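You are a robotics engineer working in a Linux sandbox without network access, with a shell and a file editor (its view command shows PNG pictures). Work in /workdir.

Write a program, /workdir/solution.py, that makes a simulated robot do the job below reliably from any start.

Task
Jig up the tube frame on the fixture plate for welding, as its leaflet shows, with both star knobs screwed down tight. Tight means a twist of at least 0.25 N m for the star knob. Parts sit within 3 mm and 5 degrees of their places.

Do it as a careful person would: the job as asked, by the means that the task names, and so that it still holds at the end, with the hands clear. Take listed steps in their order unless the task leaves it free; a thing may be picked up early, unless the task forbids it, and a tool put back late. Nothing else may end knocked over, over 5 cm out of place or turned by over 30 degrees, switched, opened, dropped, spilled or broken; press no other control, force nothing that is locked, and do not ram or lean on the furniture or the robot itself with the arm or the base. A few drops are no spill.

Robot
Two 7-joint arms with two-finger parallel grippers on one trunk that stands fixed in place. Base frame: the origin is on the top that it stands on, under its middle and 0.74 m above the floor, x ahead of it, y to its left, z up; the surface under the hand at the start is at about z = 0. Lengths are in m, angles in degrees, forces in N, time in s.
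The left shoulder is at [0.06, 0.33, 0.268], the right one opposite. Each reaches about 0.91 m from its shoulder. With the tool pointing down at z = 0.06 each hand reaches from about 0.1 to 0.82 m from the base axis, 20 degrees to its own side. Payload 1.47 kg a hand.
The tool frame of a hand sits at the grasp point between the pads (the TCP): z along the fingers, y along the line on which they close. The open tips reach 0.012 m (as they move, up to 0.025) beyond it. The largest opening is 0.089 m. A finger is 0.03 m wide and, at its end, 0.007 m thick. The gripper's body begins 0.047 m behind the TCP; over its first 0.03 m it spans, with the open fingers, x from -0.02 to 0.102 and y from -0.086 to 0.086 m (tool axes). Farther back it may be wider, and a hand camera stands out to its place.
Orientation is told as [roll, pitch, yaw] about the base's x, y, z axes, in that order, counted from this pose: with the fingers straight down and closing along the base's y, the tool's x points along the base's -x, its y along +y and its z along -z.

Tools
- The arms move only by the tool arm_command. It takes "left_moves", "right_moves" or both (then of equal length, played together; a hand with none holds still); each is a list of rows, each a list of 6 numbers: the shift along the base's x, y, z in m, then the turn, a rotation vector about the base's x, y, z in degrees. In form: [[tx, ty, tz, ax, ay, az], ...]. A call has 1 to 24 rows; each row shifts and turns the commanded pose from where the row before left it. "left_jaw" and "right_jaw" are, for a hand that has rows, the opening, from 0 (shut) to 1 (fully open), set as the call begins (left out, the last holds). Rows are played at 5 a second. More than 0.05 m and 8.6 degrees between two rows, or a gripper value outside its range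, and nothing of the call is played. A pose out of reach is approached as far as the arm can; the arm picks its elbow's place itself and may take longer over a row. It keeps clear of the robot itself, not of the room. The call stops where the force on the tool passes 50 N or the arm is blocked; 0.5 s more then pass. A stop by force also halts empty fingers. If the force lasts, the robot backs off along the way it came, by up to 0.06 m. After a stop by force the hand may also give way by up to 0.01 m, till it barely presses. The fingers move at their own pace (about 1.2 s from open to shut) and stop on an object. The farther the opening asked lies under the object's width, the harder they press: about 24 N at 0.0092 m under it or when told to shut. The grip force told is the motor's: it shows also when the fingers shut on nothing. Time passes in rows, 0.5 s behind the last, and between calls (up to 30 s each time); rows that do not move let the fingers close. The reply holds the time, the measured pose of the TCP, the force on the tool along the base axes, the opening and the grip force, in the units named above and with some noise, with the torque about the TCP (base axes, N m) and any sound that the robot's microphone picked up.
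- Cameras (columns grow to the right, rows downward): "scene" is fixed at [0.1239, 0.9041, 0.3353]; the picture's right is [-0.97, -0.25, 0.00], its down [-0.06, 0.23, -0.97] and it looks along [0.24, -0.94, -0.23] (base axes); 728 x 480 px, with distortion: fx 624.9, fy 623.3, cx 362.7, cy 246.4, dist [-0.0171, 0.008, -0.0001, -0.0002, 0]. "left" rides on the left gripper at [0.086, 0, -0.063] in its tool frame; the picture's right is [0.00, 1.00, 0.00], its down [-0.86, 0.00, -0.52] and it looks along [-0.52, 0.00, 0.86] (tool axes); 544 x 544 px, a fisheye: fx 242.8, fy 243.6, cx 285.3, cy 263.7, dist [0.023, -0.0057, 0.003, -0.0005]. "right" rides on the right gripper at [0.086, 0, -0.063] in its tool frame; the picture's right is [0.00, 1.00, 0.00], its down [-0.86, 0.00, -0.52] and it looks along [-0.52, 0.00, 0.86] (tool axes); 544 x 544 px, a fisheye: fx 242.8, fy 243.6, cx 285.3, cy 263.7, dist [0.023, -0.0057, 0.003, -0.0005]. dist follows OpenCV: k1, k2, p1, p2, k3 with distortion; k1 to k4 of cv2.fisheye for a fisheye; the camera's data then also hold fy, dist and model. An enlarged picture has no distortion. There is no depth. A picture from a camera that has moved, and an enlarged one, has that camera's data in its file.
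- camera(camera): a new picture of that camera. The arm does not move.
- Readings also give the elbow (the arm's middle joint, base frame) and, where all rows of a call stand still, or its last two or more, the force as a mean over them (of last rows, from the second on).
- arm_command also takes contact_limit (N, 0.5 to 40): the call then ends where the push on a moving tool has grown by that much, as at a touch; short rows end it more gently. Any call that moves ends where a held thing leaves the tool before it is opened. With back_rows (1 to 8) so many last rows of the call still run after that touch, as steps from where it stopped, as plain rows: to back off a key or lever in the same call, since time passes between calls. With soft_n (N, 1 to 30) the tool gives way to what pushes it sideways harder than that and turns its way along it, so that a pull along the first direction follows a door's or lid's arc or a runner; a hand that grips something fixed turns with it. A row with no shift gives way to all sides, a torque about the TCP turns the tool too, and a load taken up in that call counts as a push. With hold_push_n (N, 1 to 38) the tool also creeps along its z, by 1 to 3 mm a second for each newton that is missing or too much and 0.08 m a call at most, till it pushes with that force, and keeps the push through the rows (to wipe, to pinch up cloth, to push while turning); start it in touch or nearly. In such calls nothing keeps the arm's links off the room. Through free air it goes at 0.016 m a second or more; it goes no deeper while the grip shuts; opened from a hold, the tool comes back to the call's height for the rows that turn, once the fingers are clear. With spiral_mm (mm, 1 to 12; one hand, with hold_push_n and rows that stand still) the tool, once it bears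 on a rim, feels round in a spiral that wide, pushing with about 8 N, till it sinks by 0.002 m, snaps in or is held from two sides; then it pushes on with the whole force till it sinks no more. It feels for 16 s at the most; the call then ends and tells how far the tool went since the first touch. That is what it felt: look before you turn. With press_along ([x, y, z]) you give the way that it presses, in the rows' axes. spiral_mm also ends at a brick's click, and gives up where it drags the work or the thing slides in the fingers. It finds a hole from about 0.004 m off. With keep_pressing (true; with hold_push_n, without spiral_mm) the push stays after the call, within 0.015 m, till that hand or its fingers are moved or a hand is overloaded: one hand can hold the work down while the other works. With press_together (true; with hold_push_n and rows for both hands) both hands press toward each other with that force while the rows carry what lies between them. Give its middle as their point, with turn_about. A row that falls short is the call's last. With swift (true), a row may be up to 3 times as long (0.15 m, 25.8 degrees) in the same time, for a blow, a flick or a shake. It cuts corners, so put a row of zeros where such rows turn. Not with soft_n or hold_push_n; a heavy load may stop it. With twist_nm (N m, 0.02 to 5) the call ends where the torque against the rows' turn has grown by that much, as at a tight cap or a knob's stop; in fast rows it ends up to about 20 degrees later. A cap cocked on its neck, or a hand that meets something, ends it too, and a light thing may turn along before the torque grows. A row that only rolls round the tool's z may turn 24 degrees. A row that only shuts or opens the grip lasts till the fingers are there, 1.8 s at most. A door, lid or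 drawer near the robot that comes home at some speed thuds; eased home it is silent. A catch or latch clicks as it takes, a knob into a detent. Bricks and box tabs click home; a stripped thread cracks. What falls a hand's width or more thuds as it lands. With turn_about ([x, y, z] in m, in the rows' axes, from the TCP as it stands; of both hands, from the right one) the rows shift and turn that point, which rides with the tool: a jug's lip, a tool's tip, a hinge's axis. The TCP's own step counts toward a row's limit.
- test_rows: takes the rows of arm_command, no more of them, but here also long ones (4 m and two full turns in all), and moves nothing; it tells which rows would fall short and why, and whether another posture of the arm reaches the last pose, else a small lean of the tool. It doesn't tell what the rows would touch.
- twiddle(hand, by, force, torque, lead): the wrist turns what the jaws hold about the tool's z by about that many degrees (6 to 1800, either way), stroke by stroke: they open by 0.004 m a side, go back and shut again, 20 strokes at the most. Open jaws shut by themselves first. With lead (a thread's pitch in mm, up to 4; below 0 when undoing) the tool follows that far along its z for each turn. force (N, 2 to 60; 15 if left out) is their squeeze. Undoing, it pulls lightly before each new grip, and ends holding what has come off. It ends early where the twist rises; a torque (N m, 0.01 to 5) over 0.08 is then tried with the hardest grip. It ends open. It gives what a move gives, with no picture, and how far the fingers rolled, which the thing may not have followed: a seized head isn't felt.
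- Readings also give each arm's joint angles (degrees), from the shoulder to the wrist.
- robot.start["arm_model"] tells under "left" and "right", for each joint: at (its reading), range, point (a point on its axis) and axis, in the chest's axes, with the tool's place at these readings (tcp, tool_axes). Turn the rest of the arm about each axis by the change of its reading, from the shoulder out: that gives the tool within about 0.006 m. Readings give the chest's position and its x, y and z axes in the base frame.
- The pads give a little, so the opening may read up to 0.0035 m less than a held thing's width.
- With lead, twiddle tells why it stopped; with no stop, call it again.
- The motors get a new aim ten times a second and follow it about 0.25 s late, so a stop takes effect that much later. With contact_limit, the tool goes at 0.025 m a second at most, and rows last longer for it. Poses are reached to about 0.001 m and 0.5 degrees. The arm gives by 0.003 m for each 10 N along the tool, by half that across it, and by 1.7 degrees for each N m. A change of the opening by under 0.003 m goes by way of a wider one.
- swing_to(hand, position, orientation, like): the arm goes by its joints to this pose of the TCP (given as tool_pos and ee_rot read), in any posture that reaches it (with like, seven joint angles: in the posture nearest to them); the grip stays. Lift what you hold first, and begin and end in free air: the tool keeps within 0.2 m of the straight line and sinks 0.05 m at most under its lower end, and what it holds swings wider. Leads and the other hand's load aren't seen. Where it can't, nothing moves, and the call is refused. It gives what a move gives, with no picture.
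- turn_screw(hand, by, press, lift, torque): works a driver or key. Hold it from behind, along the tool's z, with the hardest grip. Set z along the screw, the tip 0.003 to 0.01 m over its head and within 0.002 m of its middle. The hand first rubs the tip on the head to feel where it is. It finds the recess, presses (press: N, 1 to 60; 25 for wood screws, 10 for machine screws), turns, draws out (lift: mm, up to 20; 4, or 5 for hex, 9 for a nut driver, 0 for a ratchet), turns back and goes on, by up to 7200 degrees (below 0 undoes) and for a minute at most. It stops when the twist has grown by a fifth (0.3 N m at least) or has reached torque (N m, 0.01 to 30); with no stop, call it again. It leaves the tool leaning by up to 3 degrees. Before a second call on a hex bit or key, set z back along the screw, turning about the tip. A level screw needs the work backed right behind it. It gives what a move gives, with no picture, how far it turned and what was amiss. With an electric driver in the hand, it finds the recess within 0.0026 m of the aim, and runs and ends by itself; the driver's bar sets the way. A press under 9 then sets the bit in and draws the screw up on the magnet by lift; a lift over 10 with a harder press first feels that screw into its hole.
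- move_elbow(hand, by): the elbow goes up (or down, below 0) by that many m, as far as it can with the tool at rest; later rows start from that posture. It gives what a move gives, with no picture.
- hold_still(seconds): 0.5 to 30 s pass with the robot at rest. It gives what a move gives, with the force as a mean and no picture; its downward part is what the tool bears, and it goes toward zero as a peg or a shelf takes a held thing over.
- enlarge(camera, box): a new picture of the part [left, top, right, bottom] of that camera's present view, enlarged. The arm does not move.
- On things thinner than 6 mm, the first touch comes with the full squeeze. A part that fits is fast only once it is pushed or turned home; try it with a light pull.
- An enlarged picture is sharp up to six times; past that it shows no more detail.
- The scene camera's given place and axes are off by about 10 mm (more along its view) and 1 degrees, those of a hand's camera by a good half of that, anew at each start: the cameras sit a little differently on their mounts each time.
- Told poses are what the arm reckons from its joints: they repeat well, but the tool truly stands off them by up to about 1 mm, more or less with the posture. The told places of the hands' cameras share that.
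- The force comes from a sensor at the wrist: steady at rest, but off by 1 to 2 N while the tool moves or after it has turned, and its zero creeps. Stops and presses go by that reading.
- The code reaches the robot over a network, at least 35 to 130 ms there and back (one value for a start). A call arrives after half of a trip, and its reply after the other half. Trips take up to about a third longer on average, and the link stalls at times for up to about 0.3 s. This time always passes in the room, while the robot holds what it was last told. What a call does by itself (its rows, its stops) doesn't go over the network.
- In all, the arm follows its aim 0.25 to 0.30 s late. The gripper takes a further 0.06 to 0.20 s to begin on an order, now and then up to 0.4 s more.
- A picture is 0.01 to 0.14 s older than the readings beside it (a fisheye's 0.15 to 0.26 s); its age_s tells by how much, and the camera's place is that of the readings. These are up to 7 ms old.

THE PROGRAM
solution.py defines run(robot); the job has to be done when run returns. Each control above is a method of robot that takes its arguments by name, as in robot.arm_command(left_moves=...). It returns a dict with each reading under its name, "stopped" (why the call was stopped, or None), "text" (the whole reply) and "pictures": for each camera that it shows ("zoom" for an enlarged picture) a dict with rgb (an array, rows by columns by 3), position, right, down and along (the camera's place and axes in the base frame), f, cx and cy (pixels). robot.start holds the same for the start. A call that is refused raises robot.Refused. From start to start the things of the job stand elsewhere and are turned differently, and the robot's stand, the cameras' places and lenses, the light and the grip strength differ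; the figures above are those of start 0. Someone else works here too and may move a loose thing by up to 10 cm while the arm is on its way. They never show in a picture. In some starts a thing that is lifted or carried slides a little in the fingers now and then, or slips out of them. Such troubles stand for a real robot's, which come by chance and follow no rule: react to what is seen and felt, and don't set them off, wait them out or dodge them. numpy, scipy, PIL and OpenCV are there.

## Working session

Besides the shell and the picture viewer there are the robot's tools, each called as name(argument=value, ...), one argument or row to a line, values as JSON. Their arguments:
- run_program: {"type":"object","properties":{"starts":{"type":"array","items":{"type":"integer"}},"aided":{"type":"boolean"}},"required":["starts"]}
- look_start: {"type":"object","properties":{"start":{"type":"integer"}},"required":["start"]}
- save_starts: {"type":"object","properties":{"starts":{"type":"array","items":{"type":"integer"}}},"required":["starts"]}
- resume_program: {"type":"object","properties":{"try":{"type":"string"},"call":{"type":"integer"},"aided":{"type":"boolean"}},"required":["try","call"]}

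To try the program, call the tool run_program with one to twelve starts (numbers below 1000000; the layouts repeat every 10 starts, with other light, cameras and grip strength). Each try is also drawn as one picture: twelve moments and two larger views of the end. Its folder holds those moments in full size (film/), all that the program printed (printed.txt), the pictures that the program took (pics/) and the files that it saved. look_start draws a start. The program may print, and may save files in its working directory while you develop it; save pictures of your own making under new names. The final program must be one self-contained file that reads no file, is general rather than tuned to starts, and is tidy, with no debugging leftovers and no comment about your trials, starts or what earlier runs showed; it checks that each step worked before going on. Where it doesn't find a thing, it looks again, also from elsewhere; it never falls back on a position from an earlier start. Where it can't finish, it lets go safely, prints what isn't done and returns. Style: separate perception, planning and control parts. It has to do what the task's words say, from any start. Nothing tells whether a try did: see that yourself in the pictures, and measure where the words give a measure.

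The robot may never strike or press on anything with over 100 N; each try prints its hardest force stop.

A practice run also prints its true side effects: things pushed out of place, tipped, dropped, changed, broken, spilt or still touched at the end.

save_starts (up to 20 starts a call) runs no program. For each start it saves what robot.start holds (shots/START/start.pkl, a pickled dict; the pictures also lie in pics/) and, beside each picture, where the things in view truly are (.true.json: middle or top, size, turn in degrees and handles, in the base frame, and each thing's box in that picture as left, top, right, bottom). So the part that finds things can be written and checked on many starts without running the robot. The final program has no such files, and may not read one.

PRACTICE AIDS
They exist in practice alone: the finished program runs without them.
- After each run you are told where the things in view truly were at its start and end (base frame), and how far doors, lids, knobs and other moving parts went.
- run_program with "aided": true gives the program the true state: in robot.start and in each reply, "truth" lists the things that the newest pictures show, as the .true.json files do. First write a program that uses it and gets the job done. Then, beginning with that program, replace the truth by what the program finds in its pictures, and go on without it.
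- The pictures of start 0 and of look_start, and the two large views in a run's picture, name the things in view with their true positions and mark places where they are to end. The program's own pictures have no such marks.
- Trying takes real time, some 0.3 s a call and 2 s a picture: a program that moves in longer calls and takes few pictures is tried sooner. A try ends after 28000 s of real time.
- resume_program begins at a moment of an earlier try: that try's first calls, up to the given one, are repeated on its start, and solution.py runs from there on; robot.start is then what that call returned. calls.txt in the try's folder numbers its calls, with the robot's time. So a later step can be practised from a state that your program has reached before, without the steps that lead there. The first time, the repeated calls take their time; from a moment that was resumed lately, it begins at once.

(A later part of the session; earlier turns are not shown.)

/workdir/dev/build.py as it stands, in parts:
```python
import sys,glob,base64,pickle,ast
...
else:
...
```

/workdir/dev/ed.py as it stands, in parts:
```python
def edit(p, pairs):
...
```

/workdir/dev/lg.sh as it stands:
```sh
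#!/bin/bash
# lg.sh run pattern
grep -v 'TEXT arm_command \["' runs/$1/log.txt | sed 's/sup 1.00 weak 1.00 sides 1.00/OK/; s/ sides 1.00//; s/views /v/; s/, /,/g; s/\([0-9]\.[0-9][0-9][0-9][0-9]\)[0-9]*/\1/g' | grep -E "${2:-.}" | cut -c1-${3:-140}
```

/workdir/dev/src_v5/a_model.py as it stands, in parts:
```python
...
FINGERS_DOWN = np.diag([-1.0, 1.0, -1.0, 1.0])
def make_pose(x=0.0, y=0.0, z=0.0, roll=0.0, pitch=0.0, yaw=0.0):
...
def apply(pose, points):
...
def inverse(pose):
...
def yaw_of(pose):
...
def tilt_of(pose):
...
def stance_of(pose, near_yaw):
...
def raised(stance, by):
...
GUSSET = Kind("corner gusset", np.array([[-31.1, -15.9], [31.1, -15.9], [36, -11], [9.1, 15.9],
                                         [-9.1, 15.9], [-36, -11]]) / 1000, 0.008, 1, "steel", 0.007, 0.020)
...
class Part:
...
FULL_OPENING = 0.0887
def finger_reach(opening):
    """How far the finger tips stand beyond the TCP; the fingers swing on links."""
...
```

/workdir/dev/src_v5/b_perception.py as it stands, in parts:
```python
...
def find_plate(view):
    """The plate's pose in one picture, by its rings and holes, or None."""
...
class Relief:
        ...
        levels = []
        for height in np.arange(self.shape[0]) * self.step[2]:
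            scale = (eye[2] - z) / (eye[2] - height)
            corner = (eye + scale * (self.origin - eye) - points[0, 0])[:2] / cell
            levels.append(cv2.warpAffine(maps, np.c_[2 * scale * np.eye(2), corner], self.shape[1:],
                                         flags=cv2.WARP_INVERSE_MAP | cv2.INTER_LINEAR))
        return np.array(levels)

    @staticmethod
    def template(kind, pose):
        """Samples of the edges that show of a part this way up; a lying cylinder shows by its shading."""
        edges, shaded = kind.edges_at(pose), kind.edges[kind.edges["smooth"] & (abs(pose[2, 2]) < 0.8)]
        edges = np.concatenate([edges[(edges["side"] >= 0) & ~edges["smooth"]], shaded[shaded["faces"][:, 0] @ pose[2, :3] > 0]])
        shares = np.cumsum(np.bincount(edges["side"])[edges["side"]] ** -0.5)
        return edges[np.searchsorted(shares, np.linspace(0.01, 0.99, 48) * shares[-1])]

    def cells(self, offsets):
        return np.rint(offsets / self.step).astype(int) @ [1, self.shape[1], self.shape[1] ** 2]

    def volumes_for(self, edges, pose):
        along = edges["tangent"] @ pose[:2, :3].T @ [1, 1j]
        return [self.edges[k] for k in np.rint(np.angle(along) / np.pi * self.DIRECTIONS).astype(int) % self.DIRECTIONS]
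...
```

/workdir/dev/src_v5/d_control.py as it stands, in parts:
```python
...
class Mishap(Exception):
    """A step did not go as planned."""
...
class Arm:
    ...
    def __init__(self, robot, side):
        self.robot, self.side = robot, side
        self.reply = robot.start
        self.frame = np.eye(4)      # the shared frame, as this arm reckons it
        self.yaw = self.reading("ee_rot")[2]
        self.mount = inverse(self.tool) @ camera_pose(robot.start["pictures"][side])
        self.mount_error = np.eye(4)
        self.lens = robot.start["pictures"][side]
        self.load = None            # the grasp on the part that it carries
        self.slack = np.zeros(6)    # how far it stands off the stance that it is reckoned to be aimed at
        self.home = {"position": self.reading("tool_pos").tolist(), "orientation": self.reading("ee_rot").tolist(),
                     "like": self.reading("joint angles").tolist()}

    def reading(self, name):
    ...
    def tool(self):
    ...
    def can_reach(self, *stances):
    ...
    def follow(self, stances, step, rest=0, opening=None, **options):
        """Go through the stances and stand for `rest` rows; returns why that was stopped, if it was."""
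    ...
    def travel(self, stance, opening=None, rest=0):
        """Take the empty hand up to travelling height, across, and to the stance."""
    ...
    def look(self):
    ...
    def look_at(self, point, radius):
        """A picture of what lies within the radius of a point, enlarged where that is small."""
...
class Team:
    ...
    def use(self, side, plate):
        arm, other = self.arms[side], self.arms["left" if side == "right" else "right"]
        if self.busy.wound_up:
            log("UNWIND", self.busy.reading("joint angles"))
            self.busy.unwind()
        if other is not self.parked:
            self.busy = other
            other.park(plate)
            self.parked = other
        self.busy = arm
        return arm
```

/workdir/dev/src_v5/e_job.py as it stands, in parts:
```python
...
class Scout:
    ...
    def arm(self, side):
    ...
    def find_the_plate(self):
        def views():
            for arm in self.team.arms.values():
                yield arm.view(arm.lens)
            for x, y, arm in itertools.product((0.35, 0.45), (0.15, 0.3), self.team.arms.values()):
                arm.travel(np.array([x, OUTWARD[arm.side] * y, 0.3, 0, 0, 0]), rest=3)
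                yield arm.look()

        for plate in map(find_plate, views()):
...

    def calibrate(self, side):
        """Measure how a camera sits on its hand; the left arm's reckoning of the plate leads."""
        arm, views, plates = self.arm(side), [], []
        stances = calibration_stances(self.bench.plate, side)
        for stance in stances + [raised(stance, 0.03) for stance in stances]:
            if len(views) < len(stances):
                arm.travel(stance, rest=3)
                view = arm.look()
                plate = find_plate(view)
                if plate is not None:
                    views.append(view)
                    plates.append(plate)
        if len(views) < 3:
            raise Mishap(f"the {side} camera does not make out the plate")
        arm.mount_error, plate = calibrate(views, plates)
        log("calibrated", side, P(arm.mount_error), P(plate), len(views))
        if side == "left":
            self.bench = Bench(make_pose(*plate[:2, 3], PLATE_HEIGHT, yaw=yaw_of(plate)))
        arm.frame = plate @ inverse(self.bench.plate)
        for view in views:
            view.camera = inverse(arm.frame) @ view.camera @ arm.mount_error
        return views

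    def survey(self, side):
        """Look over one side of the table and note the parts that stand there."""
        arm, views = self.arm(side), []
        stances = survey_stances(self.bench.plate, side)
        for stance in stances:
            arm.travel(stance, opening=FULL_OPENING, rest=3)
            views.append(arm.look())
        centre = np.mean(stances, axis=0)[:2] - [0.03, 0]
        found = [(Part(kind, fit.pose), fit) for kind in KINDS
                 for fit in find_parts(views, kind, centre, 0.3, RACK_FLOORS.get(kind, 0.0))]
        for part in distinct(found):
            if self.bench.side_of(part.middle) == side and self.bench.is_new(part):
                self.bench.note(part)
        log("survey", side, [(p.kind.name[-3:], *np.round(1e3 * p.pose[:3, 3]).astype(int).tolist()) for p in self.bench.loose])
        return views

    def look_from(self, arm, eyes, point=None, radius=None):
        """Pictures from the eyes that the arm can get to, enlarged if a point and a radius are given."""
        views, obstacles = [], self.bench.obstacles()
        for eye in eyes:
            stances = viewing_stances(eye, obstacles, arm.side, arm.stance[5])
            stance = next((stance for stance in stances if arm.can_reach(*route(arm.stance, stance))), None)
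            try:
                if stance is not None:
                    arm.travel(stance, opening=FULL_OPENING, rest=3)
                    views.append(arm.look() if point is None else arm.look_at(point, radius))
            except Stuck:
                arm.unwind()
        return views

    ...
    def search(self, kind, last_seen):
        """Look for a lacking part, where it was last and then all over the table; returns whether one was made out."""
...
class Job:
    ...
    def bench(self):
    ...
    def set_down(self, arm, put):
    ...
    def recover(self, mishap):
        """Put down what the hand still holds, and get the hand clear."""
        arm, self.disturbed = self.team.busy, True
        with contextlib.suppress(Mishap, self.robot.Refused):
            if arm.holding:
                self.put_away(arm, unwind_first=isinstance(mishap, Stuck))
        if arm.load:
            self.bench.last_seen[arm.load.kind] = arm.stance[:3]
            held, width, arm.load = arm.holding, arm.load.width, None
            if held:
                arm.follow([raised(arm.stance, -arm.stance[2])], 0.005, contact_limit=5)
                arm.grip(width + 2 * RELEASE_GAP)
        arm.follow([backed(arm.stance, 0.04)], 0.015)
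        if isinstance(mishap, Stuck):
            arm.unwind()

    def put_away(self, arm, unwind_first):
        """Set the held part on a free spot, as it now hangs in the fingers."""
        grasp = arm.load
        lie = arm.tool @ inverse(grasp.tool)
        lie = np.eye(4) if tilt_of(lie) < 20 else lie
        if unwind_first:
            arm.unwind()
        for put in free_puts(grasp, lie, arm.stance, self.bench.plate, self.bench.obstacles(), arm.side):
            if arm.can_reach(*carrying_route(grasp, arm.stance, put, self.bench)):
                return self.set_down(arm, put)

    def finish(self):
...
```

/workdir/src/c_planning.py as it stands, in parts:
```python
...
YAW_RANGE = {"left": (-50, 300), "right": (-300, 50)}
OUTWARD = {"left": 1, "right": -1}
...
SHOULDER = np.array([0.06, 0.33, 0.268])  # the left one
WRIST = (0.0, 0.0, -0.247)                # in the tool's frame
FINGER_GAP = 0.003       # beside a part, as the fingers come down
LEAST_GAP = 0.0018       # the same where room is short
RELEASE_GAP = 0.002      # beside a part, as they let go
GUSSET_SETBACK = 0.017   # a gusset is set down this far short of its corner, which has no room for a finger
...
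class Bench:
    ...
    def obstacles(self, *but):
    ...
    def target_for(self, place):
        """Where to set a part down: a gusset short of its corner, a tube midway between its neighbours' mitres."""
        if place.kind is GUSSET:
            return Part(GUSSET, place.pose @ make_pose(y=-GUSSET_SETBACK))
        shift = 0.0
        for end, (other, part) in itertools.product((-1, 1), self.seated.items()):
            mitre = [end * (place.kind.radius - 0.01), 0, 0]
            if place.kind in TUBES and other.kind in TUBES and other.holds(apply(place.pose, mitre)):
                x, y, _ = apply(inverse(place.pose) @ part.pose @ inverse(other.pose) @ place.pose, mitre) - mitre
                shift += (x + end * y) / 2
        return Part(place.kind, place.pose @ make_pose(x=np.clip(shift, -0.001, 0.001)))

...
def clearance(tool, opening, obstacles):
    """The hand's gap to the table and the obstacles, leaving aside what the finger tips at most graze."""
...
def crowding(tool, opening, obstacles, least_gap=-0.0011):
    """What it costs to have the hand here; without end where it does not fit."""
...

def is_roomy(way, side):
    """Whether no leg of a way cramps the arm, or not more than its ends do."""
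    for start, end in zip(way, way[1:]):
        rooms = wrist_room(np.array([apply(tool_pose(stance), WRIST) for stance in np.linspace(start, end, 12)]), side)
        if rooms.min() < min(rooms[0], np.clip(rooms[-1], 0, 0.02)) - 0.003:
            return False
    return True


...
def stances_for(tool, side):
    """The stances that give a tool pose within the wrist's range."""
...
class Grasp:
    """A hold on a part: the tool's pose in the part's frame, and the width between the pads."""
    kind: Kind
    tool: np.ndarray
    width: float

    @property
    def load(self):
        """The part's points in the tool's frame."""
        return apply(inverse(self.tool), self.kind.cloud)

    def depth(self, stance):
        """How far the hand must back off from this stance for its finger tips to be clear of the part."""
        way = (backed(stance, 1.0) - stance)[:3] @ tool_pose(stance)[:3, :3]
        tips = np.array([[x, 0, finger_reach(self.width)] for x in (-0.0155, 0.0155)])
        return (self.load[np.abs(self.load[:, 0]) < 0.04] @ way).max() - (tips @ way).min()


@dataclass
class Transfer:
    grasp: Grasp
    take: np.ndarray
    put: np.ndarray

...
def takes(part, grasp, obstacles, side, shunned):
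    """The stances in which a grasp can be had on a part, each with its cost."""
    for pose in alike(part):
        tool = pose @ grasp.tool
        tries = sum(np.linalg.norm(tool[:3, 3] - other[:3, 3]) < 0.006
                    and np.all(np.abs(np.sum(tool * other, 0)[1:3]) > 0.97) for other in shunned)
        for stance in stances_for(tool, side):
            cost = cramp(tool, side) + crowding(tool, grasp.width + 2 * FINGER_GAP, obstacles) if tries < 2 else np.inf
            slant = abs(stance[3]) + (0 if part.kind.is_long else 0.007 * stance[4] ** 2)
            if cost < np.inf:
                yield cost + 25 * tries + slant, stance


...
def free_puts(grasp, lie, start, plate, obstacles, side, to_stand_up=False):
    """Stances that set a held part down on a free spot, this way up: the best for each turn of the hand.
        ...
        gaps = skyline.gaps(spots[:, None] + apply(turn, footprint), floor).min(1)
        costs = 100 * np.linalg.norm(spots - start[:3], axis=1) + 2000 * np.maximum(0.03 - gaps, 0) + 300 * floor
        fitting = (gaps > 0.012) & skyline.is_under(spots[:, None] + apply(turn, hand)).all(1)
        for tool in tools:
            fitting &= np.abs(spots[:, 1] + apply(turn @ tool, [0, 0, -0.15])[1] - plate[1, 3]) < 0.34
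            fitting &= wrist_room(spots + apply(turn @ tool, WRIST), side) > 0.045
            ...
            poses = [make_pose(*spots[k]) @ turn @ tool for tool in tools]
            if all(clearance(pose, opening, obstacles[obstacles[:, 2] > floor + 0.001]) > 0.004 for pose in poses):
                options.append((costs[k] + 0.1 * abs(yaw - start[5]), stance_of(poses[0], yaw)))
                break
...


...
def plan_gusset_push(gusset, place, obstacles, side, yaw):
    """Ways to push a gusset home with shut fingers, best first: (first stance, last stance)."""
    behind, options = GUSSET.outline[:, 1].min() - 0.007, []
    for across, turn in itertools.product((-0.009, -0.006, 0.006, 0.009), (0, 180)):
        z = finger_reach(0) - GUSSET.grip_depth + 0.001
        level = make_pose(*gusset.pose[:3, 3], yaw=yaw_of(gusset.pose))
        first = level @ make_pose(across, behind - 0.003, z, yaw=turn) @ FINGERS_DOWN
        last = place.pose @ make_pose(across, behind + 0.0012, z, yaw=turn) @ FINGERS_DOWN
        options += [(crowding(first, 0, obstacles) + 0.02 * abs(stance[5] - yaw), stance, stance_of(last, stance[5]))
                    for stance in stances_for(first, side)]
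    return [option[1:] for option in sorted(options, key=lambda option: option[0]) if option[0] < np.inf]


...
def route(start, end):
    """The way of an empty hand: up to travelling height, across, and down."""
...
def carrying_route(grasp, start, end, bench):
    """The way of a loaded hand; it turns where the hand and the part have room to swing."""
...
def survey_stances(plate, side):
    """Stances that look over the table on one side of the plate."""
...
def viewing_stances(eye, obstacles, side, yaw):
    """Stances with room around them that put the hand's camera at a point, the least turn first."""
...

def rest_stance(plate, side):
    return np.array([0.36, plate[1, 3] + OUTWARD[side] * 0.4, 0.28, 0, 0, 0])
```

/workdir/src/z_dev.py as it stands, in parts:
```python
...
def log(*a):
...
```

```bash
cd /workdir; cat > /tmp/gus.py <<'E'
import glob,re,ast,numpy as np
rows=[]
for f in sorted(glob.glob('runs/02[2-8]*/log.txt')):
    L=open(f).read().split('\n')
    step=None
    for i,l in enumerate(L):
        m=re.search(r'STEP (\d+)',l)
        if m: step=int(m.group(1))
        if '  pushed [' in l:
            st='True' in l
            miss=ast.literal_eval(re.search(r'(\[.*?\])',l).group(1))
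            for k in L[i+1:i+6]:
                m=re.search(r'inspect (\(.*?\))',k)
                if m:
                    p,y,t=ast.literal_eval(m.group(1)); rows.append((step,*p[:2],y,st,np.hypot(*miss[:2]))); break
r=np.array(rows,float)
np.set_printoptions(precision=2,suppress=True)
for s in (10,11):
    q=r[(r[:,0]==s)&(np.abs(r[:,1:3]).max(1)<5)]
    print(s,len(q),q.mean(0),q.std(0)); print(np.sort(np.hypot(q[:,1],q[:,2]))[-12:]); print(q[np.argsort(-np.hypot(q[:,1],q[:,2]))][:10])
E
python3 /tmp/gus.py
```

```text
10 30 [10.    0.41  0.19 -0.33  0.03  0.9 ] [0.   0.89 0.3  0.6  0.18 2.21]
[0.7  0.77 0.84 0.97 0.99 1.06 1.14 1.37 1.45 2.07 2.68 2.79]
[[10.    2.73  0.57 -2.26  0.    0.81]
 [10.    2.53  0.88 -2.16  0.    0.51]
 [10.    2.04  0.34 -1.35  0.    0.61]
 [10.   -1.45  0.05 -0.02  0.    0.2 ]
 [10.   -1.24 -0.58  0.02  0.    0.86]
 [10.    1.06  0.42 -0.33  0.    0.28]
 [10.    1.06  0.06 -0.71  0.    0.  ]
 [10.    0.6   0.79 -0.22  0.    0.14]
 [10.    0.97  0.08 -0.35  0.    0.22]
 [10.    0.81 -0.23  0.17  0.    0.85]]
11 29 [11.    0.23  0.33 -0.27  0.1   1.56] [0.   0.8  0.47 0.49 0.3  3.33]
[0.99 1.04 1.05 1.06 1.12 1.26 1.36 1.45 1.5  1.58 1.78 1.91]
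[[11.    1.91 -0.04 -1.8   0.    0.63]
 [11.    1.72  0.44  0.12  0.    0.41]
 [11.   -1.55  0.29  0.11  1.   13.01]
 [11.   -1.5   0.08  0.58  1.   14.43]
 [11.    1.17  0.86 -0.37  0.    0.99]
 [11.    0.97  0.95 -0.07  0.    1.25]
 [11.    1.13  0.56 -0.73  0.    0.89]
 [11.    0.94  0.61 -0.42  1.    1.64]
 [11.    0.21  1.04  0.    0.    1.22]
 [11.   -0.92 -0.51 -0.04  0.    0.36]]
```

```bash
cd /workdir; dev/lg.sh 028_start73 "." 200 | awk '$1>=293 && $1<=331'; ls runs/028_start73/pics | grep -v json | sed -n 60,110p | tr '\n' ' '; grep -l "2.73, 0.57\|2.53, 0.88\|2.04, 0.34" runs/*/log.txt
```

```text
293 427   inspect ([0.07,0.16,-0.44],-0.13,0.0) sup 0.99 weak 0.97 sides 0.75 v1
293 427 STEP 11 corner gusset 1
293 427 UNWIND [ 138.1  -37.6  -88.6  132.5  -46.3   58.7 -146.3]
296 431   chose right [374.6,-283.4,36.9,0.0,-0.0,-89.8] [289.4,76.1,59.6,0.0,0.0,-135.0] 0
298 436   before grasp ([-0.7,-0.22,-0.13],-0.09,0.0) OK v1 0.0354 0.007
302 440   down [-0.2,0.3,0.2,-0.2,-0.1,0.1] False [ 0.1  0.1 -0.2] j4 160.1
303 441   shut 0.0319 0.0318
307 447   in hand ([-0.3,0.28,0.01],-0.06,0.23) sup 0.97 weak 0.91 sides 0.75 v1 1
307 447   local plate [ 0.02 -0.01  0.11] sup 0.96 weak 0.96 v0
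312 453   lowered [0.1,0.1,-0.3,-0.1,0.3,0.1] False [-0.3 -0.2  0.9]
315 456   inspect ([-0.36,0.43,-0.95],0.1,0.0) OK v1
315 456 STEP 11 corner gusset 2
318 461   chose left [300.9,51.5,59.3,0.0,0.0,45.1] [286.4,66.4,60.3,0.0,0.0,45.0] 0
326 471   pushed [0.2,-0.6,-1.0,0.0,0.0,-0.0] False [ 0.4 -1.4  0.4]
328 473   inspect ([1.91,-0.04,-0.52],-1.8,0.0) sup 1.00 weak 1.00 sides 0.75 v1
331 476   inspect ([2.0,-0.07,-0.96],-2.06,0.0) sup 0.99 weak 0.95 v1
331 476 STEP 12 clamp bar 1
277_zoom.png 278_zoom.png 290_left.png 295_zoom.png 305_right.png 306_zoom.png 314_zoom.png 327_zoom.png 332_zoom.png 341_right.png 342_zoom.png 350_zoom.png 364_zoom.png 367_zoom.png 370_left.png 373_left.png 376_left.png 379_left.png 384_right.png 394_right.png 395_zoom.png 403_right.png 406_right.png 409_right.png 413_right.png 416_right.png 424_right.png 425_zoom.png 433_right.png 437_zoom.png 445_right.png 446_zoom.png 454_zoom.png 457_zoom.png 466_right.png 467_zoom.png 475_zoom.png 480_zoom.png 490_left.png 491_zoom.png 511_zoom.png 520_left.png 521_zoom.png 542_left.png 545_left.png 548_left.png 551_left.png runs/027_start43/log.txt
runs/027_start55/log.txt
```

```bash
cd /workdir; python3 - <<'E'
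from PIL import Image
fs=['350_zoom','364_zoom','367_zoom']
ims=[Image.open(f'runs/028_start73/pics/{f}.png').convert('RGB').resize((500,500)) for f in fs]
W=Image.new('RGB',(1500,500))
for i,m in enumerate(ims): W.paste(m,(500*i,0))
W.save('/tmp/g73.png')
E
for r in 027_start43 027_start55; do dev/lg.sh $r "." 170 | grep -B14 -A12 -E "2.73,0.57|2.53,0.88|2.04,0.34" | grep -E "STEP|chose|pushed|inspect|review short" ; echo; done
```

```text
964 1457   inspect ([1.01,-0.12,0.24],-0.09,0.0) OK v1
964 1457 STEP 8 short tube 2
965 1457   chose right [65.1,-114.9,28.1,1.4,-0.0,-180.0] [292.1,-87.1,62.0,0.0,0.0,-180.1] 0
988 1486   inspect ([0.22,-0.09,-0.17],-0.35,0.0) OK v1
988 1486 STEP 10 corner gusset 3
989 1486   chose right [357.6,-33.8,60.0,0.0,0.0,-137.9] [369.1,-37.9,60.3,0.0,0.0,-135.1] 0
996 1494   pushed [-0.1,0.8,-0.3,0.2,-0.1,0.1] False [-0.7  1.  -0.2]
998 1496   inspect ([2.73,0.57,-0.38],-2.26,0.0) sup 1.00 weak 1.00 sides 0.50 v0
1001 1498   inspect ([2.39,0.39,-0.38],-2.13,0.01) sup 0.95 weak 0.84 sides 0.75 v1
1004 1500   inspect ([-5.27,0.71,-0.58],-2.22,0.01) sup 0.82 weak 0.47 sides 0.75 v1
1004 1500 STEP 10 corner gusset 4
1005 1500   chose right [365.7,-36.4,59.9,0.0,0.0,-137.2] [369.1,-37.9,60.3,0.0,0.0,-135.1] 0
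1012 1506   pushed [-0.5,-0.1,-0.4,-0.2,-0.1,-0.1] False [-0.2  0.3  0.1]
1014 1509   inspect ([2.53,0.88,-0.43],-2.16,0.0) sup 1.00 weak 1.00 sides 0.50 v1
1017 1511   inspect ([1.94,0.66,-0.37],-2.18,0.0) sup 0.94 weak 0.83 sides 0.75 v1
1020 1513   inspect ([2.62,0.84,-0.56],-2.15,0.01) sup 1.00 weak 1.00 sides 0.50 v1
1023 1515   inspect ([2.63,0.91,-0.36],-2.16,0.0) sup 1.00 weak 1.00 sides 0.75 v1
1023 1515 STEP 12 clamp bar 2
1035 1524   review short tube ([0.19,-0.1,-0.05],0.2,0.45) sup 0.92 weak 0.81 v3

455 721   review short tube ([1.12,-0.36,-0.45],-0.21,1.62) sup 0.97 weak 0.90 v3
455 721   review short tube ([2.49,0.25,0.61],0.05,2.08) sup 0.99 weak 0.95 v2
456 721   inspect ([-1.41,-0.44,0.0],0.19,0.0) sup 1.00 weak 1.00 sides 0.75 v0
457 721   chose right [355.6,69.5,60.4,0.0,0.0,40.9] [368.4,63.0,60.3,0.0,0.0,45.2] 0
464 732   pushed [-0.6,-0.1,-0.6,-0.1,-0.1,-0.1] False [-0.2  0.3  0. ]
466 734   inspect ([2.04,0.34,-0.03],-1.35,0.0) sup 1.00 weak 1.00 sides 0.75 v1
469 736   inspect ([2.25,0.38,-0.57],-1.36,0.0) sup 1.00 weak 1.00 sides 0.75 v1
469 736 STEP 11 corner gusset 1
470 736   chose right [374.1,-180.6,37.1,0.0,-0.0,-89.7] [289.2,178.8,59.6,0.0,0.0,-134.8] 0
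489 765   inspect ([0.23,0.2,-0.75],0.36,0.0) OK v1
489 765 STEP 11 corner gusset 2
491 770   chose left [301.4,154.5,59.5,0.0,0.0,45.5] [286.2,169.1,60.3,0.0,0.0,45.2] 0
```

View /tmp/g73.png

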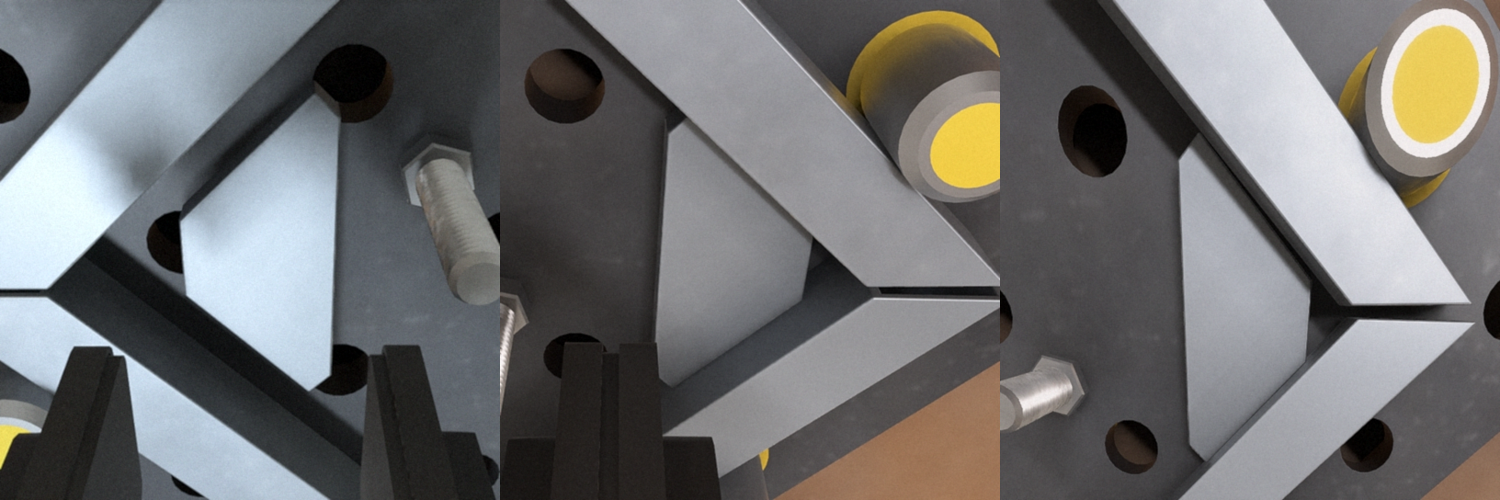

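```bash
cd /workdir; cat > /tmp/e1.py <<'E'
exec(open('/workdir/dev/ed.py').read())
edit('c_planning.py',[
('''WRIST = (0.0, 0.0, -0.247)                # in the tool's frame
''','''WRIST = (0.0, 0.0, -0.247)                # in the tool's frame
WRIST_OFFSET = 0.076                      # of the wrist's joints from the hand's axis
HOME_JOINTS = [60, -35, -27, 122, -15, 88, -140]  # of either arm: elbow up, hand unturned
'''),
('''        """Where to set a part down: a gusset short of its corner, a tube midway between its neighbours' mitres."""
        if place.kind is GUSSET:
            return Part(GUSSET, place.pose @ make_pose(y=-GUSSET_SETBACK))
''','''        """Where to set a part down: a gusset short of its corner, a tube midway between its neighbours' mitres."""
        if place.kind is GUSSET:  # a little toward the long tube, which will guide it without giving way
            return Part(GUSSET, place.pose @ make_pose(-0.0008, -GUSSET_SETBACK))
'''),
('''def is_roomy(way, side):''','''def wrist_hangs_free(tool, side, obstacles):
    """Whether there is room for the wrist, which hangs low under a hand that leans to point away from its shoulder."""
    wrist, pointing = apply(tool, WRIST), tool[:2, 2]
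    lean = np.linalg.norm(pointing)
    if lean < 0.7 or pointing @ (wrist - SHOULDER * [1, OUTWARD[side], 1])[:2] < -0.02:
        return True
    beneath = obstacles[np.linalg.norm(obstacles[:, :2] - wrist[:2], axis=1) < 0.115, 2]
    return beneath.max(initial=0) < wrist[2] - lean * WRIST_OFFSET - 0.062


def is_roomy(way, side):'''),
('''            if cost < np.inf:
                yield cost + 25 * tries + slant, stance
''','''            if cost < np.inf and wrist_hangs_free(tool, side, obstacles):
                yield cost + 25 * tries + slant, stance
'''),
('''            if all(clearance(pose, opening, obstacles[obstacles[:, 2] > floor + 0.001]) > 0.004 for pose in poses):
''','''            if all(wrist_hangs_free(pose, side, obstacles)
                   and clearance(pose, opening, obstacles[obstacles[:, 2] > floor + 0.001]) > 0.004 for pose in poses):
'''),
('''    """Ways to push a gusset home with shut fingers, best first: (first stance, last stance)."""
    behind, options = GUSSET.outline[:, 1].min() - 0.007, []
    for across, turn in itertools.product((-0.009, -0.006, 0.006, 0.009), (0, 180)):
        z = finger_reach(0) - GUSSET.grip_depth + 0.001
        level = make_pose(*gusset.pose[:3, 3], yaw=yaw_of(gusset.pose))
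        first = level @ make_pose(across, behind - 0.003, z, yaw=turn) @ FINGERS_DOWN
        last = place.pose @ make_pose(across, behind + 0.0012, z, yaw=turn) @ FINGERS_DOWN
        options += [(crowding(first, 0, obstacles) + 0.02 * abs(stance[5] - yaw), stance, stance_of(last, stance[5]))
                    for stance in stances_for(first, side)]
''','''    """Ways to push a gusset home with shut fingers, near its middle, best first: (first stance, last stance)."""
    behind, z, options = GUSSET.outline[:, 1].min() - 0.007, finger_reach(0) - GUSSET.height + 0.0028, []
    level = make_pose(*gusset.pose[:3, 3], yaw=yaw_of(gusset.pose))
    for across, turn in itertools.product((0, -0.0035, 0.0035, -0.007, 0.007, -0.01, 0.01), (0, 180)):
        first = level @ make_pose(across, behind - 0.003, z, yaw=turn) @ FINGERS_DOWN
        last = place.pose @ make_pose(across - 0.0008, behind + 0.0007, z, yaw=turn) @ FINGERS_DOWN
        cost = crowding(first, 0, obstacles, 0.0005) + 15000 * abs(across)
        options += [(cost + 0.02 * abs(stance[5] - yaw), stance, stance_of(last, stance[5])) for stance in stances_for(first, side)]
'''),
('''def rest_stance(plate, side):''','''def home_stance(side):
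    return np.array([0.37, OUTWARD[side] * 0.21, 0.35, 0, 0, 0])


def rest_stance(plate, side):'''),
])
edit('d_control.py',[
('''        self.yaw = self.reading("ee_rot")[2]
''','''        windings = round((self.reading("joint angles")[6] - HOME_JOINTS[6]) / 360)
        self.yaw = self.reading("ee_rot")[2] + OUTWARD[side] * 360 * windings
'''),
('''        self.home = {"position": self.reading("tool_pos").tolist(), "orientation": self.reading("ee_rot").tolist(),
                     "like": self.reading("joint angles").tolist()}
''',''),
('''    @property
    def wound_up(self):
        """Whether joints have wandered toward their ends, or the wrist has flipped over."""
        joints = self.reading("joint angles")
        return np.any(np.abs(joints[[0, 1, 2, 4]]) > [135, 95, 135, 120]) or joints[5] < 0

    def unwind(self):
        """Go up, and swing back into the posture that the arm began in."""
        self.follow([raised(self.stance, 0.28 - self.stance[2])], 0.04)
        with contextlib.suppress(self.robot.Refused):
            self.reply = self.robot.swing_to(hand=self.side, **self.home)
            self.yaw = self.home["orientation"][2]

    def park(self, plate):
        rest = rest_stance(plate, self.side)
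        if not self.can_reach(*route(self.stance, rest)):
''','''    def try_to_travel(self, *stances):
        """Travel with open fingers to the first of the stances that is in reach; returns whether the hand got there."""
        stance = next((stance for stance in stances if self.can_reach(*route(self.stance, stance))), None)
        try:
            if stance is not None:
                self.travel(stance, opening=FULL_OPENING, rest=3)
        except Stuck:
            self.unwind()
            return False
        return stance is not None

    @property
    def wound_up(self):
        """Whether joints have wandered toward their ends, or the wrist has flipped over."""
        joints, (low, high) = self.reading("joint angles"), YAW_RANGE[self.side]
        return np.any(np.abs(joints[[0, 1, 2, 4]]) > [135, 95, 135, 120]) or joints[5] < 0 or not low - 30 < self.yaw < high + 30

    def unwind(self):
        """Go up, and swing into the home posture."""
        home = home_stance(self.side).tolist()
        log("UNWIND", self.reading("joint angles"))
        self.follow([raised(self.stance, 0.28 - self.stance[2])], 0.04)
        with contextlib.suppress(self.robot.Refused):
            self.reply = self.robot.swing_to(hand=self.side, position=home[:3], orientation=home[3:], like=HOME_JOINTS)
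            self.yaw = home[5]

    def park(self, plate):
        rest = rest_stance(plate, self.side)
        if self.wound_up or not self.can_reach(*route(self.stance, rest)):
'''),
('''        if self.busy.wound_up:
            log("UNWIND", self.busy.reading("joint angles"))
            self.busy.unwind()
        if other is not self.parked:
            self.busy = other
            other.park(plate)
            self.parked = other
        self.busy = arm
''','''        if other is not self.parked:
            self.busy = other
            other.park(plate)
            self.parked = other
        self.busy = arm
        if arm.wound_up:
            arm.unwind()
'''),
])
E
python3 /tmp/e1.py; grep -n "home" src/z_dev.py dev/inject.py dev/mc.py dev/plan.py
```

```text
src/z_dev.py:48:              arms={s: (a.frame, a.yaw, a.mount, a.mount_error, {x: y for x, y in a.lens.items() if x != "rgb"}, a.home) for s, a in t.arms.items()})
src/z_dev.py:56:        a.frame, a.yaw, a.mount, a.mount_error, a.lens, a.home = v; a.lens["rgb"] = np.zeros((544, 544, 3))
```

save_starts(
  starts=[82,83,84,86,87,88,89,90,91,92,93,94,96,97,98,99,52,54,56,58],
)

```text
shots/82: start.pkl, pics/000_scene.true.json, pics/000_right.true.json, pics/000_left.true.json
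shots/83: start.pkl, pics/000_scene.true.json, pics/000_right.true.json, pics/000_left.true.json
shots/84: start.pkl, pics/000_scene.true.json, pics/000_right.true.json, pics/000_left.true.json
shots/86: start.pkl, pics/000_scene.true.json, pics/000_right.true.json, pics/000_left.true.json
shots/87: start.pkl, pics/000_scene.true.json, pics/000_right.true.json, pics/000_left.true.json
shots/88: start.pkl, pics/000_scene.true.json, pics/000_right.true.json, pics/000_left.true.json
shots/89: start.pkl, pics/000_scene.true.json, pics/000_right.true.json, pics/000_left.true.json
shots/90: start.pkl, pics/000_scene.true.json, pics/000_right.true.json, pics/000_left.true.json
shots/91: start.pkl, pics/000_scene.true.json, pics/000_right.true.json, pics/000_left.true.json
shots/92: start.pkl, pics/000_scene.true.json, pics/000_right.true.json, pics/000_left.true.json
shots/93: start.pkl, pics/000_scene.true.json, pics/000_right.true.json, pics/000_left.true.json
shots/94: start.pkl, pics/000_scene.true.json, pics/000_right.true.json, pics/000_left.true.json
shots/96: start.pkl, pics/000_scene.true.json, pics/000_right.true.json, pics/000_left.true.json
shots/97: start.pkl, pics/000_scene.true.json, pics/000_right.true.json, pics/000_left.true.json
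shots/98: start.pkl, pics/000_scene.true.json, pics/000_right.true.json, pics/000_left.true.json
shots/99: start.pkl, pics/000_scene.true.json, pics/000_right.true.json, pics/000_left.true.json
shots/52: start.pkl, pics/000_scene.true.json, pics/000_right.true.json, pics/000_left.true.json
shots/54: start.pkl, pics/000_scene.true.json, pics/000_right.true.json, pics/000_left.true.json
shots/56: start.pkl, pics/000_scene.true.json, pics/000_right.true.json, pics/000_left.true.json
shots/58: start.pkl, pics/000_scene.true.json, pics/000_right.true.json, pics/000_left.true.json
```

```bash
cd /workdir; python3 - <<'E'
import pickle,glob,numpy as np
H=np.array([60,-35,-27,122,-15,88,-140])
n=0
for p in sorted(glob.glob('shots/*/start.pkl'),key=lambda s:(int(s.split('/')[1])%10,int(s.split('/')[1]))):
    s=pickle.load(open(p,'rb')); n+=1
    for side in ('left','right'):
        j=np.array(s[side+'_joint angles'])
        if np.abs(j-H).max()>40 or np.abs(s[side+'_ee_rot']).max()>2: print(p.split('/')[1],side,np.round(s[side+'_tool_pos'],2),s[side+'_ee_rot'],np.round(j))
print(n)
E
cat > /tmp/e2.py <<'E'
exec(open('/workdir/dev/ed.py').read())
edit('d_control.py',[('def try_to_travel(self, *stances):','def try_to_travel(self, stances):')])
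edit('z_dev.py',[(', a.home) for s, a in',', None) for s, a in'),('a.lens, a.home = v','a.lens, _ = v')])
edit('e_job.py',[
('''                arm.travel(np.array([x, OUTWARD[arm.side] * y, 0.3, 0, 0, 0]), rest=3)
                yield arm.look()
''','''                yield from self.tour(arm, [np.array([x, OUTWARD[arm.side] * y, 0.3, 0, 0, 0])])
'''),
('''    def calibrate(self, side):''','''    @staticmethod
    def tour(arm, stances):
        """A picture from each stance, or from a little above it, as far as the arm gets there."""
        return (arm.look() for stance in stances if arm.try_to_travel([stance, raised(stance, 0.03)]))

    def calibrate(self, side):'''),
('''        for stance in stances + [raised(stance, 0.03) for stance in stances]:
            if len(views) < len(stances):
                arm.travel(stance, rest=3)
                view = arm.look()
                plate = find_plate(view)
                if plate is not None:
                    views.append(view)
                    plates.append(plate)
''','''        for view in self.tour(arm, stances + [raised(stance, 0.03) for stance in stances]):
            plate = find_plate(view)
            if plate is not None:
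                views.append(view)
                plates.append(plate)
            if len(views) == len(stances):
                break
'''),
('''        arm, views = self.arm(side), []
        stances = survey_stances(self.bench.plate, side)
        for stance in stances:
            arm.travel(stance, opening=FULL_OPENING, rest=3)
            views.append(arm.look())
''','''        stances = survey_stances(self.bench.plate, side)
        views = list(self.tour(self.arm(side), stances))
        if len(views) < 2:
            raise Mishap(f"the {side} arm cannot look over the table")
'''),
('''            stances = viewing_stances(eye, obstacles, arm.side, arm.stance[5])
            stance = next((stance for stance in stances if arm.can_reach(*route(arm.stance, stance))), None)
            try:
                if stance is not None:
                    arm.travel(stance, opening=FULL_OPENING, rest=3)
                    views.append(arm.look() if point is None else arm.look_at(point, radius))
            except Stuck:
                arm.unwind()
''','''            if arm.try_to_travel(viewing_stances(eye, obstacles, arm.side, arm.stance[5])):
                views.append(arm.look() if point is None else arm.look_at(point, radius))
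'''),
('''                self.put_away(arm, unwind_first=isinstance(mishap, Stuck))
''','''                self.put_away(arm, stuck=isinstance(mishap, Stuck))
'''),
('''    def put_away(self, arm, unwind_first):
        """Set the held part on a free spot, as it now hangs in the fingers."""
        grasp = arm.load
        lie = arm.tool @ inverse(grasp.tool)
        lie = np.eye(4) if tilt_of(lie) < 20 else lie
        if unwind_first:
            arm.unwind()
        for put in free_puts(grasp, lie, arm.stance, self.bench.plate, self.bench.obstacles(), arm.side):
            if arm.can_reach(*carrying_route(grasp, arm.stance, put, self.bench)):
                return self.set_down(arm, put)
''','''    def put_away(self, arm, stuck):
        """Set the held part on a free spot, as it now hangs in the fingers, and not the way in which the arm got stuck."""
        grasp, dead_ends = arm.load, [arm.stance] * stuck
        lie = arm.tool @ inverse(grasp.tool)
        lie = np.eye(4) if tilt_of(lie) < 20 else lie
        if stuck:
            arm.unwind()
        for put in free_puts(grasp, lie, arm.stance, self.bench.plate, self.bench.obstacles(), arm.side):
            if any(np.linalg.norm((put - end)[:2]) < 0.08 and abs(put[5] - end[5]) < 50 for end in dead_ends):
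                continue
            try:
                if arm.can_reach(*carrying_route(grasp, arm.stance, put, self.bench)):
                    return self.set_down(arm, put)
            except Stuck:
                if not arm.load:
                    raise
                dead_ends.append(put)
                arm.unwind()
'''),
])
E
python3 /tmp/e2.py; grep -n "inject\|def \|put_away" dev/inject.py | head -20; cat dev/mc.py | head -80
```

```text
55 left [0.52 0.38 0.27] [0.0, 0.0, 0.1] [  90.  -38.  -77.  110.  -38.   82. -157.]
55 right [ 0.46 -0.03  0.33] [0.0, 0.0, 0.0] [  24.    5.   13.   95.   -1.   80. -142.]
65 left [0.42 0.33 0.27] [-0.1, 0.0, 0.0] [-59. -37.  46. 131.  26.  78. 155.]
75 left [0.49 0.39 0.29] [0.0, 0.0, 0.0] [-81. -23.  62. 115.  21.  77. 154.]
50
1:def INJECT(robot):
5:    def advance(self, place):
9:    def move(self, *stances, step=0.04, rest=0, opening=None):
"""mc.py make seed n | mc.py plan file [indices]: settle dropped parts on a height map; see whether the planner has a way"""
import sys
exec(open('/workdir/dev/seek.py').read().split("if __name__")[0])
def S(s): return np.round(np.r_[s[:3]*1e3,s[3:]]).astype(int).tolist()
O=np.array([-0.05,-0.6]); C=0.001
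def hmap(b):
    H=np.zeros((1300,750),np.float32)
    def put(pts,z):
        m=np.zeros(H.shape,np.uint8); cv2.fillConvexPoly(m,cv2.convexHull(np.rint((pts[:,:2]-O)/C).astype(np.int32)),1); H[m>0]=np.maximum(H[m>0],z)
    put(apply(b.plate,np.c_[PLATE_OUTLINE,np.zeros(4)]),0.034)
    for s in STUDS:
        put(apply(b.plate,np.c_[circle(0.005)+s,np.zeros(32)]),0.079); put(apply(b.plate,np.c_[circle(0.008)+s,np.zeros(32)]),0.039)
    for p in ROBOT_POSTS: put(circle(POST_RADIUS)+p,0.2)
    f=b.fixed
    for z in (0.024,0.012,0.004):
        pts=f[(abs(f[:,2]-z)<1e-5)&(f[:,0]<0.45)&(f[:,0]>0.15)]
        for g in ([pts] if z!=0.012 else [pts[pts[:,0]<0.35],pts[pts[:,0]>=0.35]]):
            if len(g): put(g,z)
    for p in b.parts(): c=p.cloud; put(c,c[:,2].max())
    return H
def settle(H,kind,xy,R,rng,drift):
    pts=kind.cloud[rng.permutation(len(kind.cloud))[:500]]; pts=np.vstack([pts,kind.edges['point'][::2]]); com=kind.cloud.mean(0); pts=pts-com
    def z(xy,R):
        p=pts@R.T; ij=np.clip(np.rint((p[:,:2]+xy-O)/C).astype(int),0,[749,1299]); return (H[ij[:,1],ij[:,0]]-p[:,2]).max()
    x0=xy; best=z(xy,R)
    for k in range(2500):
        s=1.0 if k<1200 else 0.3 if k<2000 else 0.08
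        w=rng.normal(size=3)*0.06*s*[1,1,0.2]; R2=cv2.Rodrigues(w)[0]@R; x2=xy+rng.normal(size=2)*0.0007*s
        if np.linalg.norm(x2-x0)>drift: continue
        v=z(x2,R2)
        if v<best-1e-7: best,xy,R=v,x2,R2
    pose=np.eye(4); pose[:3,:3]=R; pose[:3,3]=np.r_[xy,best]-R@com; return pose
def states():
    out=[]
    for r in glob.glob('/workdir/runs/02[145]_*')+glob.glob('/workdir/runs/019_*'):
        for l in open(r+'/log.txt'):
            w=l.split()
            if len(w)>6 and w[2]=='STEP' and w[-1]=='1': out.append((int(w[3]),f'{r}/state_{int(w[0]):04d}.pkl'))
    return out
def make(seed,n):
    rng=np.random.default_rng(seed); all_=states(); out=[]
    while len(out)<n:
        step=rng.integers(18); c=[f for s,f in all_ if s==step]; f=c[rng.integers(len(c))]
        b=bench_from(pickle.load(open(f,'rb'))['bench']); place=b.next_place(); part=b.part_for(place)
        if part is None or b.leaflet_feet[:,0].max()>0.9: continue
        kind=part.kind; b.forget(part); t=rng.uniform(0,1)
        xy=part.middle[:2]*(1-t)+t*place.middle[:2]+rng.normal(size=2)*(0.03 if kind.shank else 0.015)
        if b.is_taken(np.r_[xy,0.3][None])[0]: continue
        yaw=yaw_of(part.pose)+rng.uniform(0,1)*wrap(yaw_of(place.pose)-yaw_of(part.pose))+rng.normal()*20
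        if kind.is_long: R=make_pose(roll=rng.choice([0,0,90,-90])*(kind is not BAR or rng.random()<0.3)+rng.normal()*10,yaw=yaw)
        elif kind is PIN or rng.random()<0.3: R=np.eye(4); R[:3,:3]=Rotation.random(random_state=int(rng.integers(1e9))).as_matrix()
        else: R=make_pose(roll=rng.normal()*15,pitch=rng.normal()*15,yaw=rng.uniform(0,360))
        pose=settle(hmap(b),kind,xy,R[:3,:3],rng,rng.choice([0.015,0.04]))
        if Part(kind,pose).middle[2]>0.1: continue
        out.append((f,kind.name,part.pose,pose))
    pickle.dump(out,open(f'/workdir/dev/mc_{seed}.pkl','wb'))
def case(c):
    f,name,was,pose=c; b=bench_from(pickle.load(open(f,'rb'))['bench'])
    b.loose=[p for p in b.loose if not np.allclose(p.pose,was)]; part=Part(BY[name],pose).right_way_up(); b.loose.append(part); return b,part
def verdict(b,part):
    place=b.next_place(); out=[]; drags=[]; rng=np.random.default_rng(0); kind=part.kind
    def move(pose,drift):
        nonlocal part
        b.forget(part); com=apply(pose,kind.cloud.mean(0))
        if drift: pose=settle(hmap(b),kind,com[:2],pose[:3,:3],rng,drift)
        part=Part(kind,pose).right_way_up(); b.loose.append(part)
    for _ in range(7):
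        sides=b.sides_for(part.middle); ob=b.obstacles(part)
        first=lambda plan: next((x for s in sides for x in itertools.islice(plan(s),1)),None)
        if b.uppermost(part) is not part: out.append('under'); b.forget(b.uppermost(part)); continue
        if first(lambda s: plan_transfers(part,b.target_for(place),ob,s,0,[])): return ','.join(out+['direct'])
        t=first(lambda s: plan_set_asides(part,b.plate,ob,s,0,[]))
        if t:
            pose=tool_pose(t.put)@inverse(t.grasp.tool); toppled=0.2<abs(pose[2,2])<0.95
            out.append('aside'+('P' if t.put[2]>0.05 and kind.is_long else '')); move(pose,0.02*toppled); continue
        other=next((o for o in b.blockers(part) if first(lambda s: plan_set_asides(part,b.plate,b.obstacles(part,o,b.uppermost(o)),s,0,[]))),None)
        if other:
            other=b.uppermost(other); o2=b.obstacles(other)
            if next((1 for s in b.sides_for(other.middle) for x in itertools.islice(plan_set_asides(other,b.plate,o2,s,0,[]),1)),None):
                out.append('blocker' if other in b.loose else 'unseat'); b.forget(other); continue
```

```bash
cd /workdir; sed -i 's/wrist\[2\] - lean \* WRIST_OFFSET - 0.062/wrist[2] - lean * WRIST_OFFSET - 0.072/' src/c_planning.py; python3 dev/build.py; sed -n 80,120p dev/mc.py; export OMP_NUM_THREADS=1; (timeout 560 python3 dev/mc.py plan dev/mc_1.pkl > /tmp/n1.txt 2>&1 & timeout 560 python3 dev/mc.py plan dev/mc_2.pkl > /tmp/n2.txt 2>&1; wait); for i in 1 2; do wc -l /tmp/r$i.txt /tmp/n$i.txt; done; head -3 /tmp/n1.txt
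```

```text
                out.append('blocker' if other in b.loose else 'unseat'); b.forget(other); continue
        d=first(lambda s: plan_drags(part,b.plate,ob,s,0,drags))
        if not d: return ','.join(out+['NONE'])
        sh=(d[1]-d[0])[:2]; good=abs(np.linalg.norm(sh)-0.03)>1e-6; drags.append((part.middle[:2],sh)); out.append(('drag' if good else 'stir')+('L' if d[0][3] else '')); move(make_pose(*sh)@part.pose,0.01)
    return ','.join(out+['LOOP'])
if __name__=='__main__':
  if sys.argv[1]=='make': make(int(sys.argv[2]),int(sys.argv[3]))
  else:
    cases=pickle.load(open(sys.argv[2],'rb'))
    for i in map(int,sys.argv[3:]) if sys.argv[3:] else range(len(cases)):
        b,part=case(cases[i]); t=time.time(); v=verdict(b,part)
        print(i,part.kind.name.replace(' ','_'),np.round(1e3*(part.middle-[0,b.plate[1,3]-0.015,0])).astype(int).tolist(),round(tilt_of(part.pose)),v,round(time.time()-t),flush=True)
  200 /tmp/r1.txt
  200 /tmp/n1.txt
  400 total
  200 /tmp/r2.txt
  200 /tmp/n2.txt
  400 total
0 short_tube [325, -84, 54] 11 direct 1
1 star_knob [479, 159, 10] 0 direct 0
2 stop_pin [317, -97, 46] 90 aside,direct 3
```

```bash
cd /workdir; python3 - <<'E'
import collections
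for i in (1,2):
    a=[l.split() for l in open(f'/tmp/r{i}.txt')]; b=[l.split() for l in open(f'/tmp/n{i}.txt')]
    for x,y in zip(a,b):
        if x[-2]!=y[-2]: print(i,' '.join(x[:-1]),'->',y[-2])
    print(collections.Counter(y[-2].split(',')[-1] for y in a),collections.Counter(y[-2].split(',')[-1] for y in b))
E
grep -n "HOME_JOINTS\|try_to_travel\|wrist_hangs_free" src/*.py
```

```text
1 45 long_tube [398, 58, 71] 88 asideP,direct -> aside,direct
1 60 long_tube [382, 31, 44] 90 asideP,direct -> aside,direct
1 67 long_tube [256, 86, 44] 90 aside,direct -> asideP,direct
1 84 stop_pin [212, -145, 41] 147 aside,aside,direct -> aside,aside,aside,direct
1 102 stop_pin [189, -9, 12] 90 aside,aside,direct -> aside,aside,aside,direct
1 110 long_tube [404, 36, 57] 79 aside,direct -> asideP,direct
Counter({'direct': 200}) Counter({'direct': 200})
2 93 stop_pin [262, -126, 57] 180 aside,aside,direct -> aside,aside,aside,direct
2 148 stop_pin [188, -120, 23] 180 aside,aside,aside,direct -> aside,aside,aside,aside,direct
2 170 stop_pin [250, 180, 23] 180 aside,aside,aside,aside,direct -> aside,aside,aside,direct
Counter({'direct': 199, 'NONE': 1}) Counter({'direct': 199, 'NONE': 1})
src/c_planning.py:14:HOME_JOINTS = [60, -35, -27, 122, -15, 88, -140]  # of either arm: elbow up, hand unturned
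src/c_planning.py:266:def wrist_hangs_free(tool, side, obstacles):
src/c_planning.py:418:            if cost < np.inf and wrist_hangs_free(tool, side, obstacles):
src/c_planning.py:490:            if all(wrist_hangs_free(pose, side, obstacles)
src/d_control.py:28:        windings = round((self.reading("joint angles")[6] - HOME_JOINTS[6]) / 360)
src/d_control.py:130:    def try_to_travel(self, stances):
src/d_control.py:153:            self.reply = self.robot.swing_to(hand=self.side, position=home[:3], orientation=home[3:], like=HOME_JOINTS)
src/e_job.py:40:        return (arm.look() for stance in stances if arm.try_to_travel([stance, raised(stance, 0.03)]))
src/e_job.py:83:            if arm.try_to_travel(viewing_stances(eye, obstacles, arm.side, arm.stance[5])):
```

```bash
cd /workdir; python3 dev/build.py && python3 -c "import ast;ast.parse(open('solution.py').read())" && grep -n "^STATE\|^INJECT\|^CAP" solution.py | cut -c1-80; rm -rf dev/src_v6; cp -r src dev/src_v6
```

```text
2324:STATE = None
2325:INJECT = None
2326:CAP, MINUTES = 2200, 75
```

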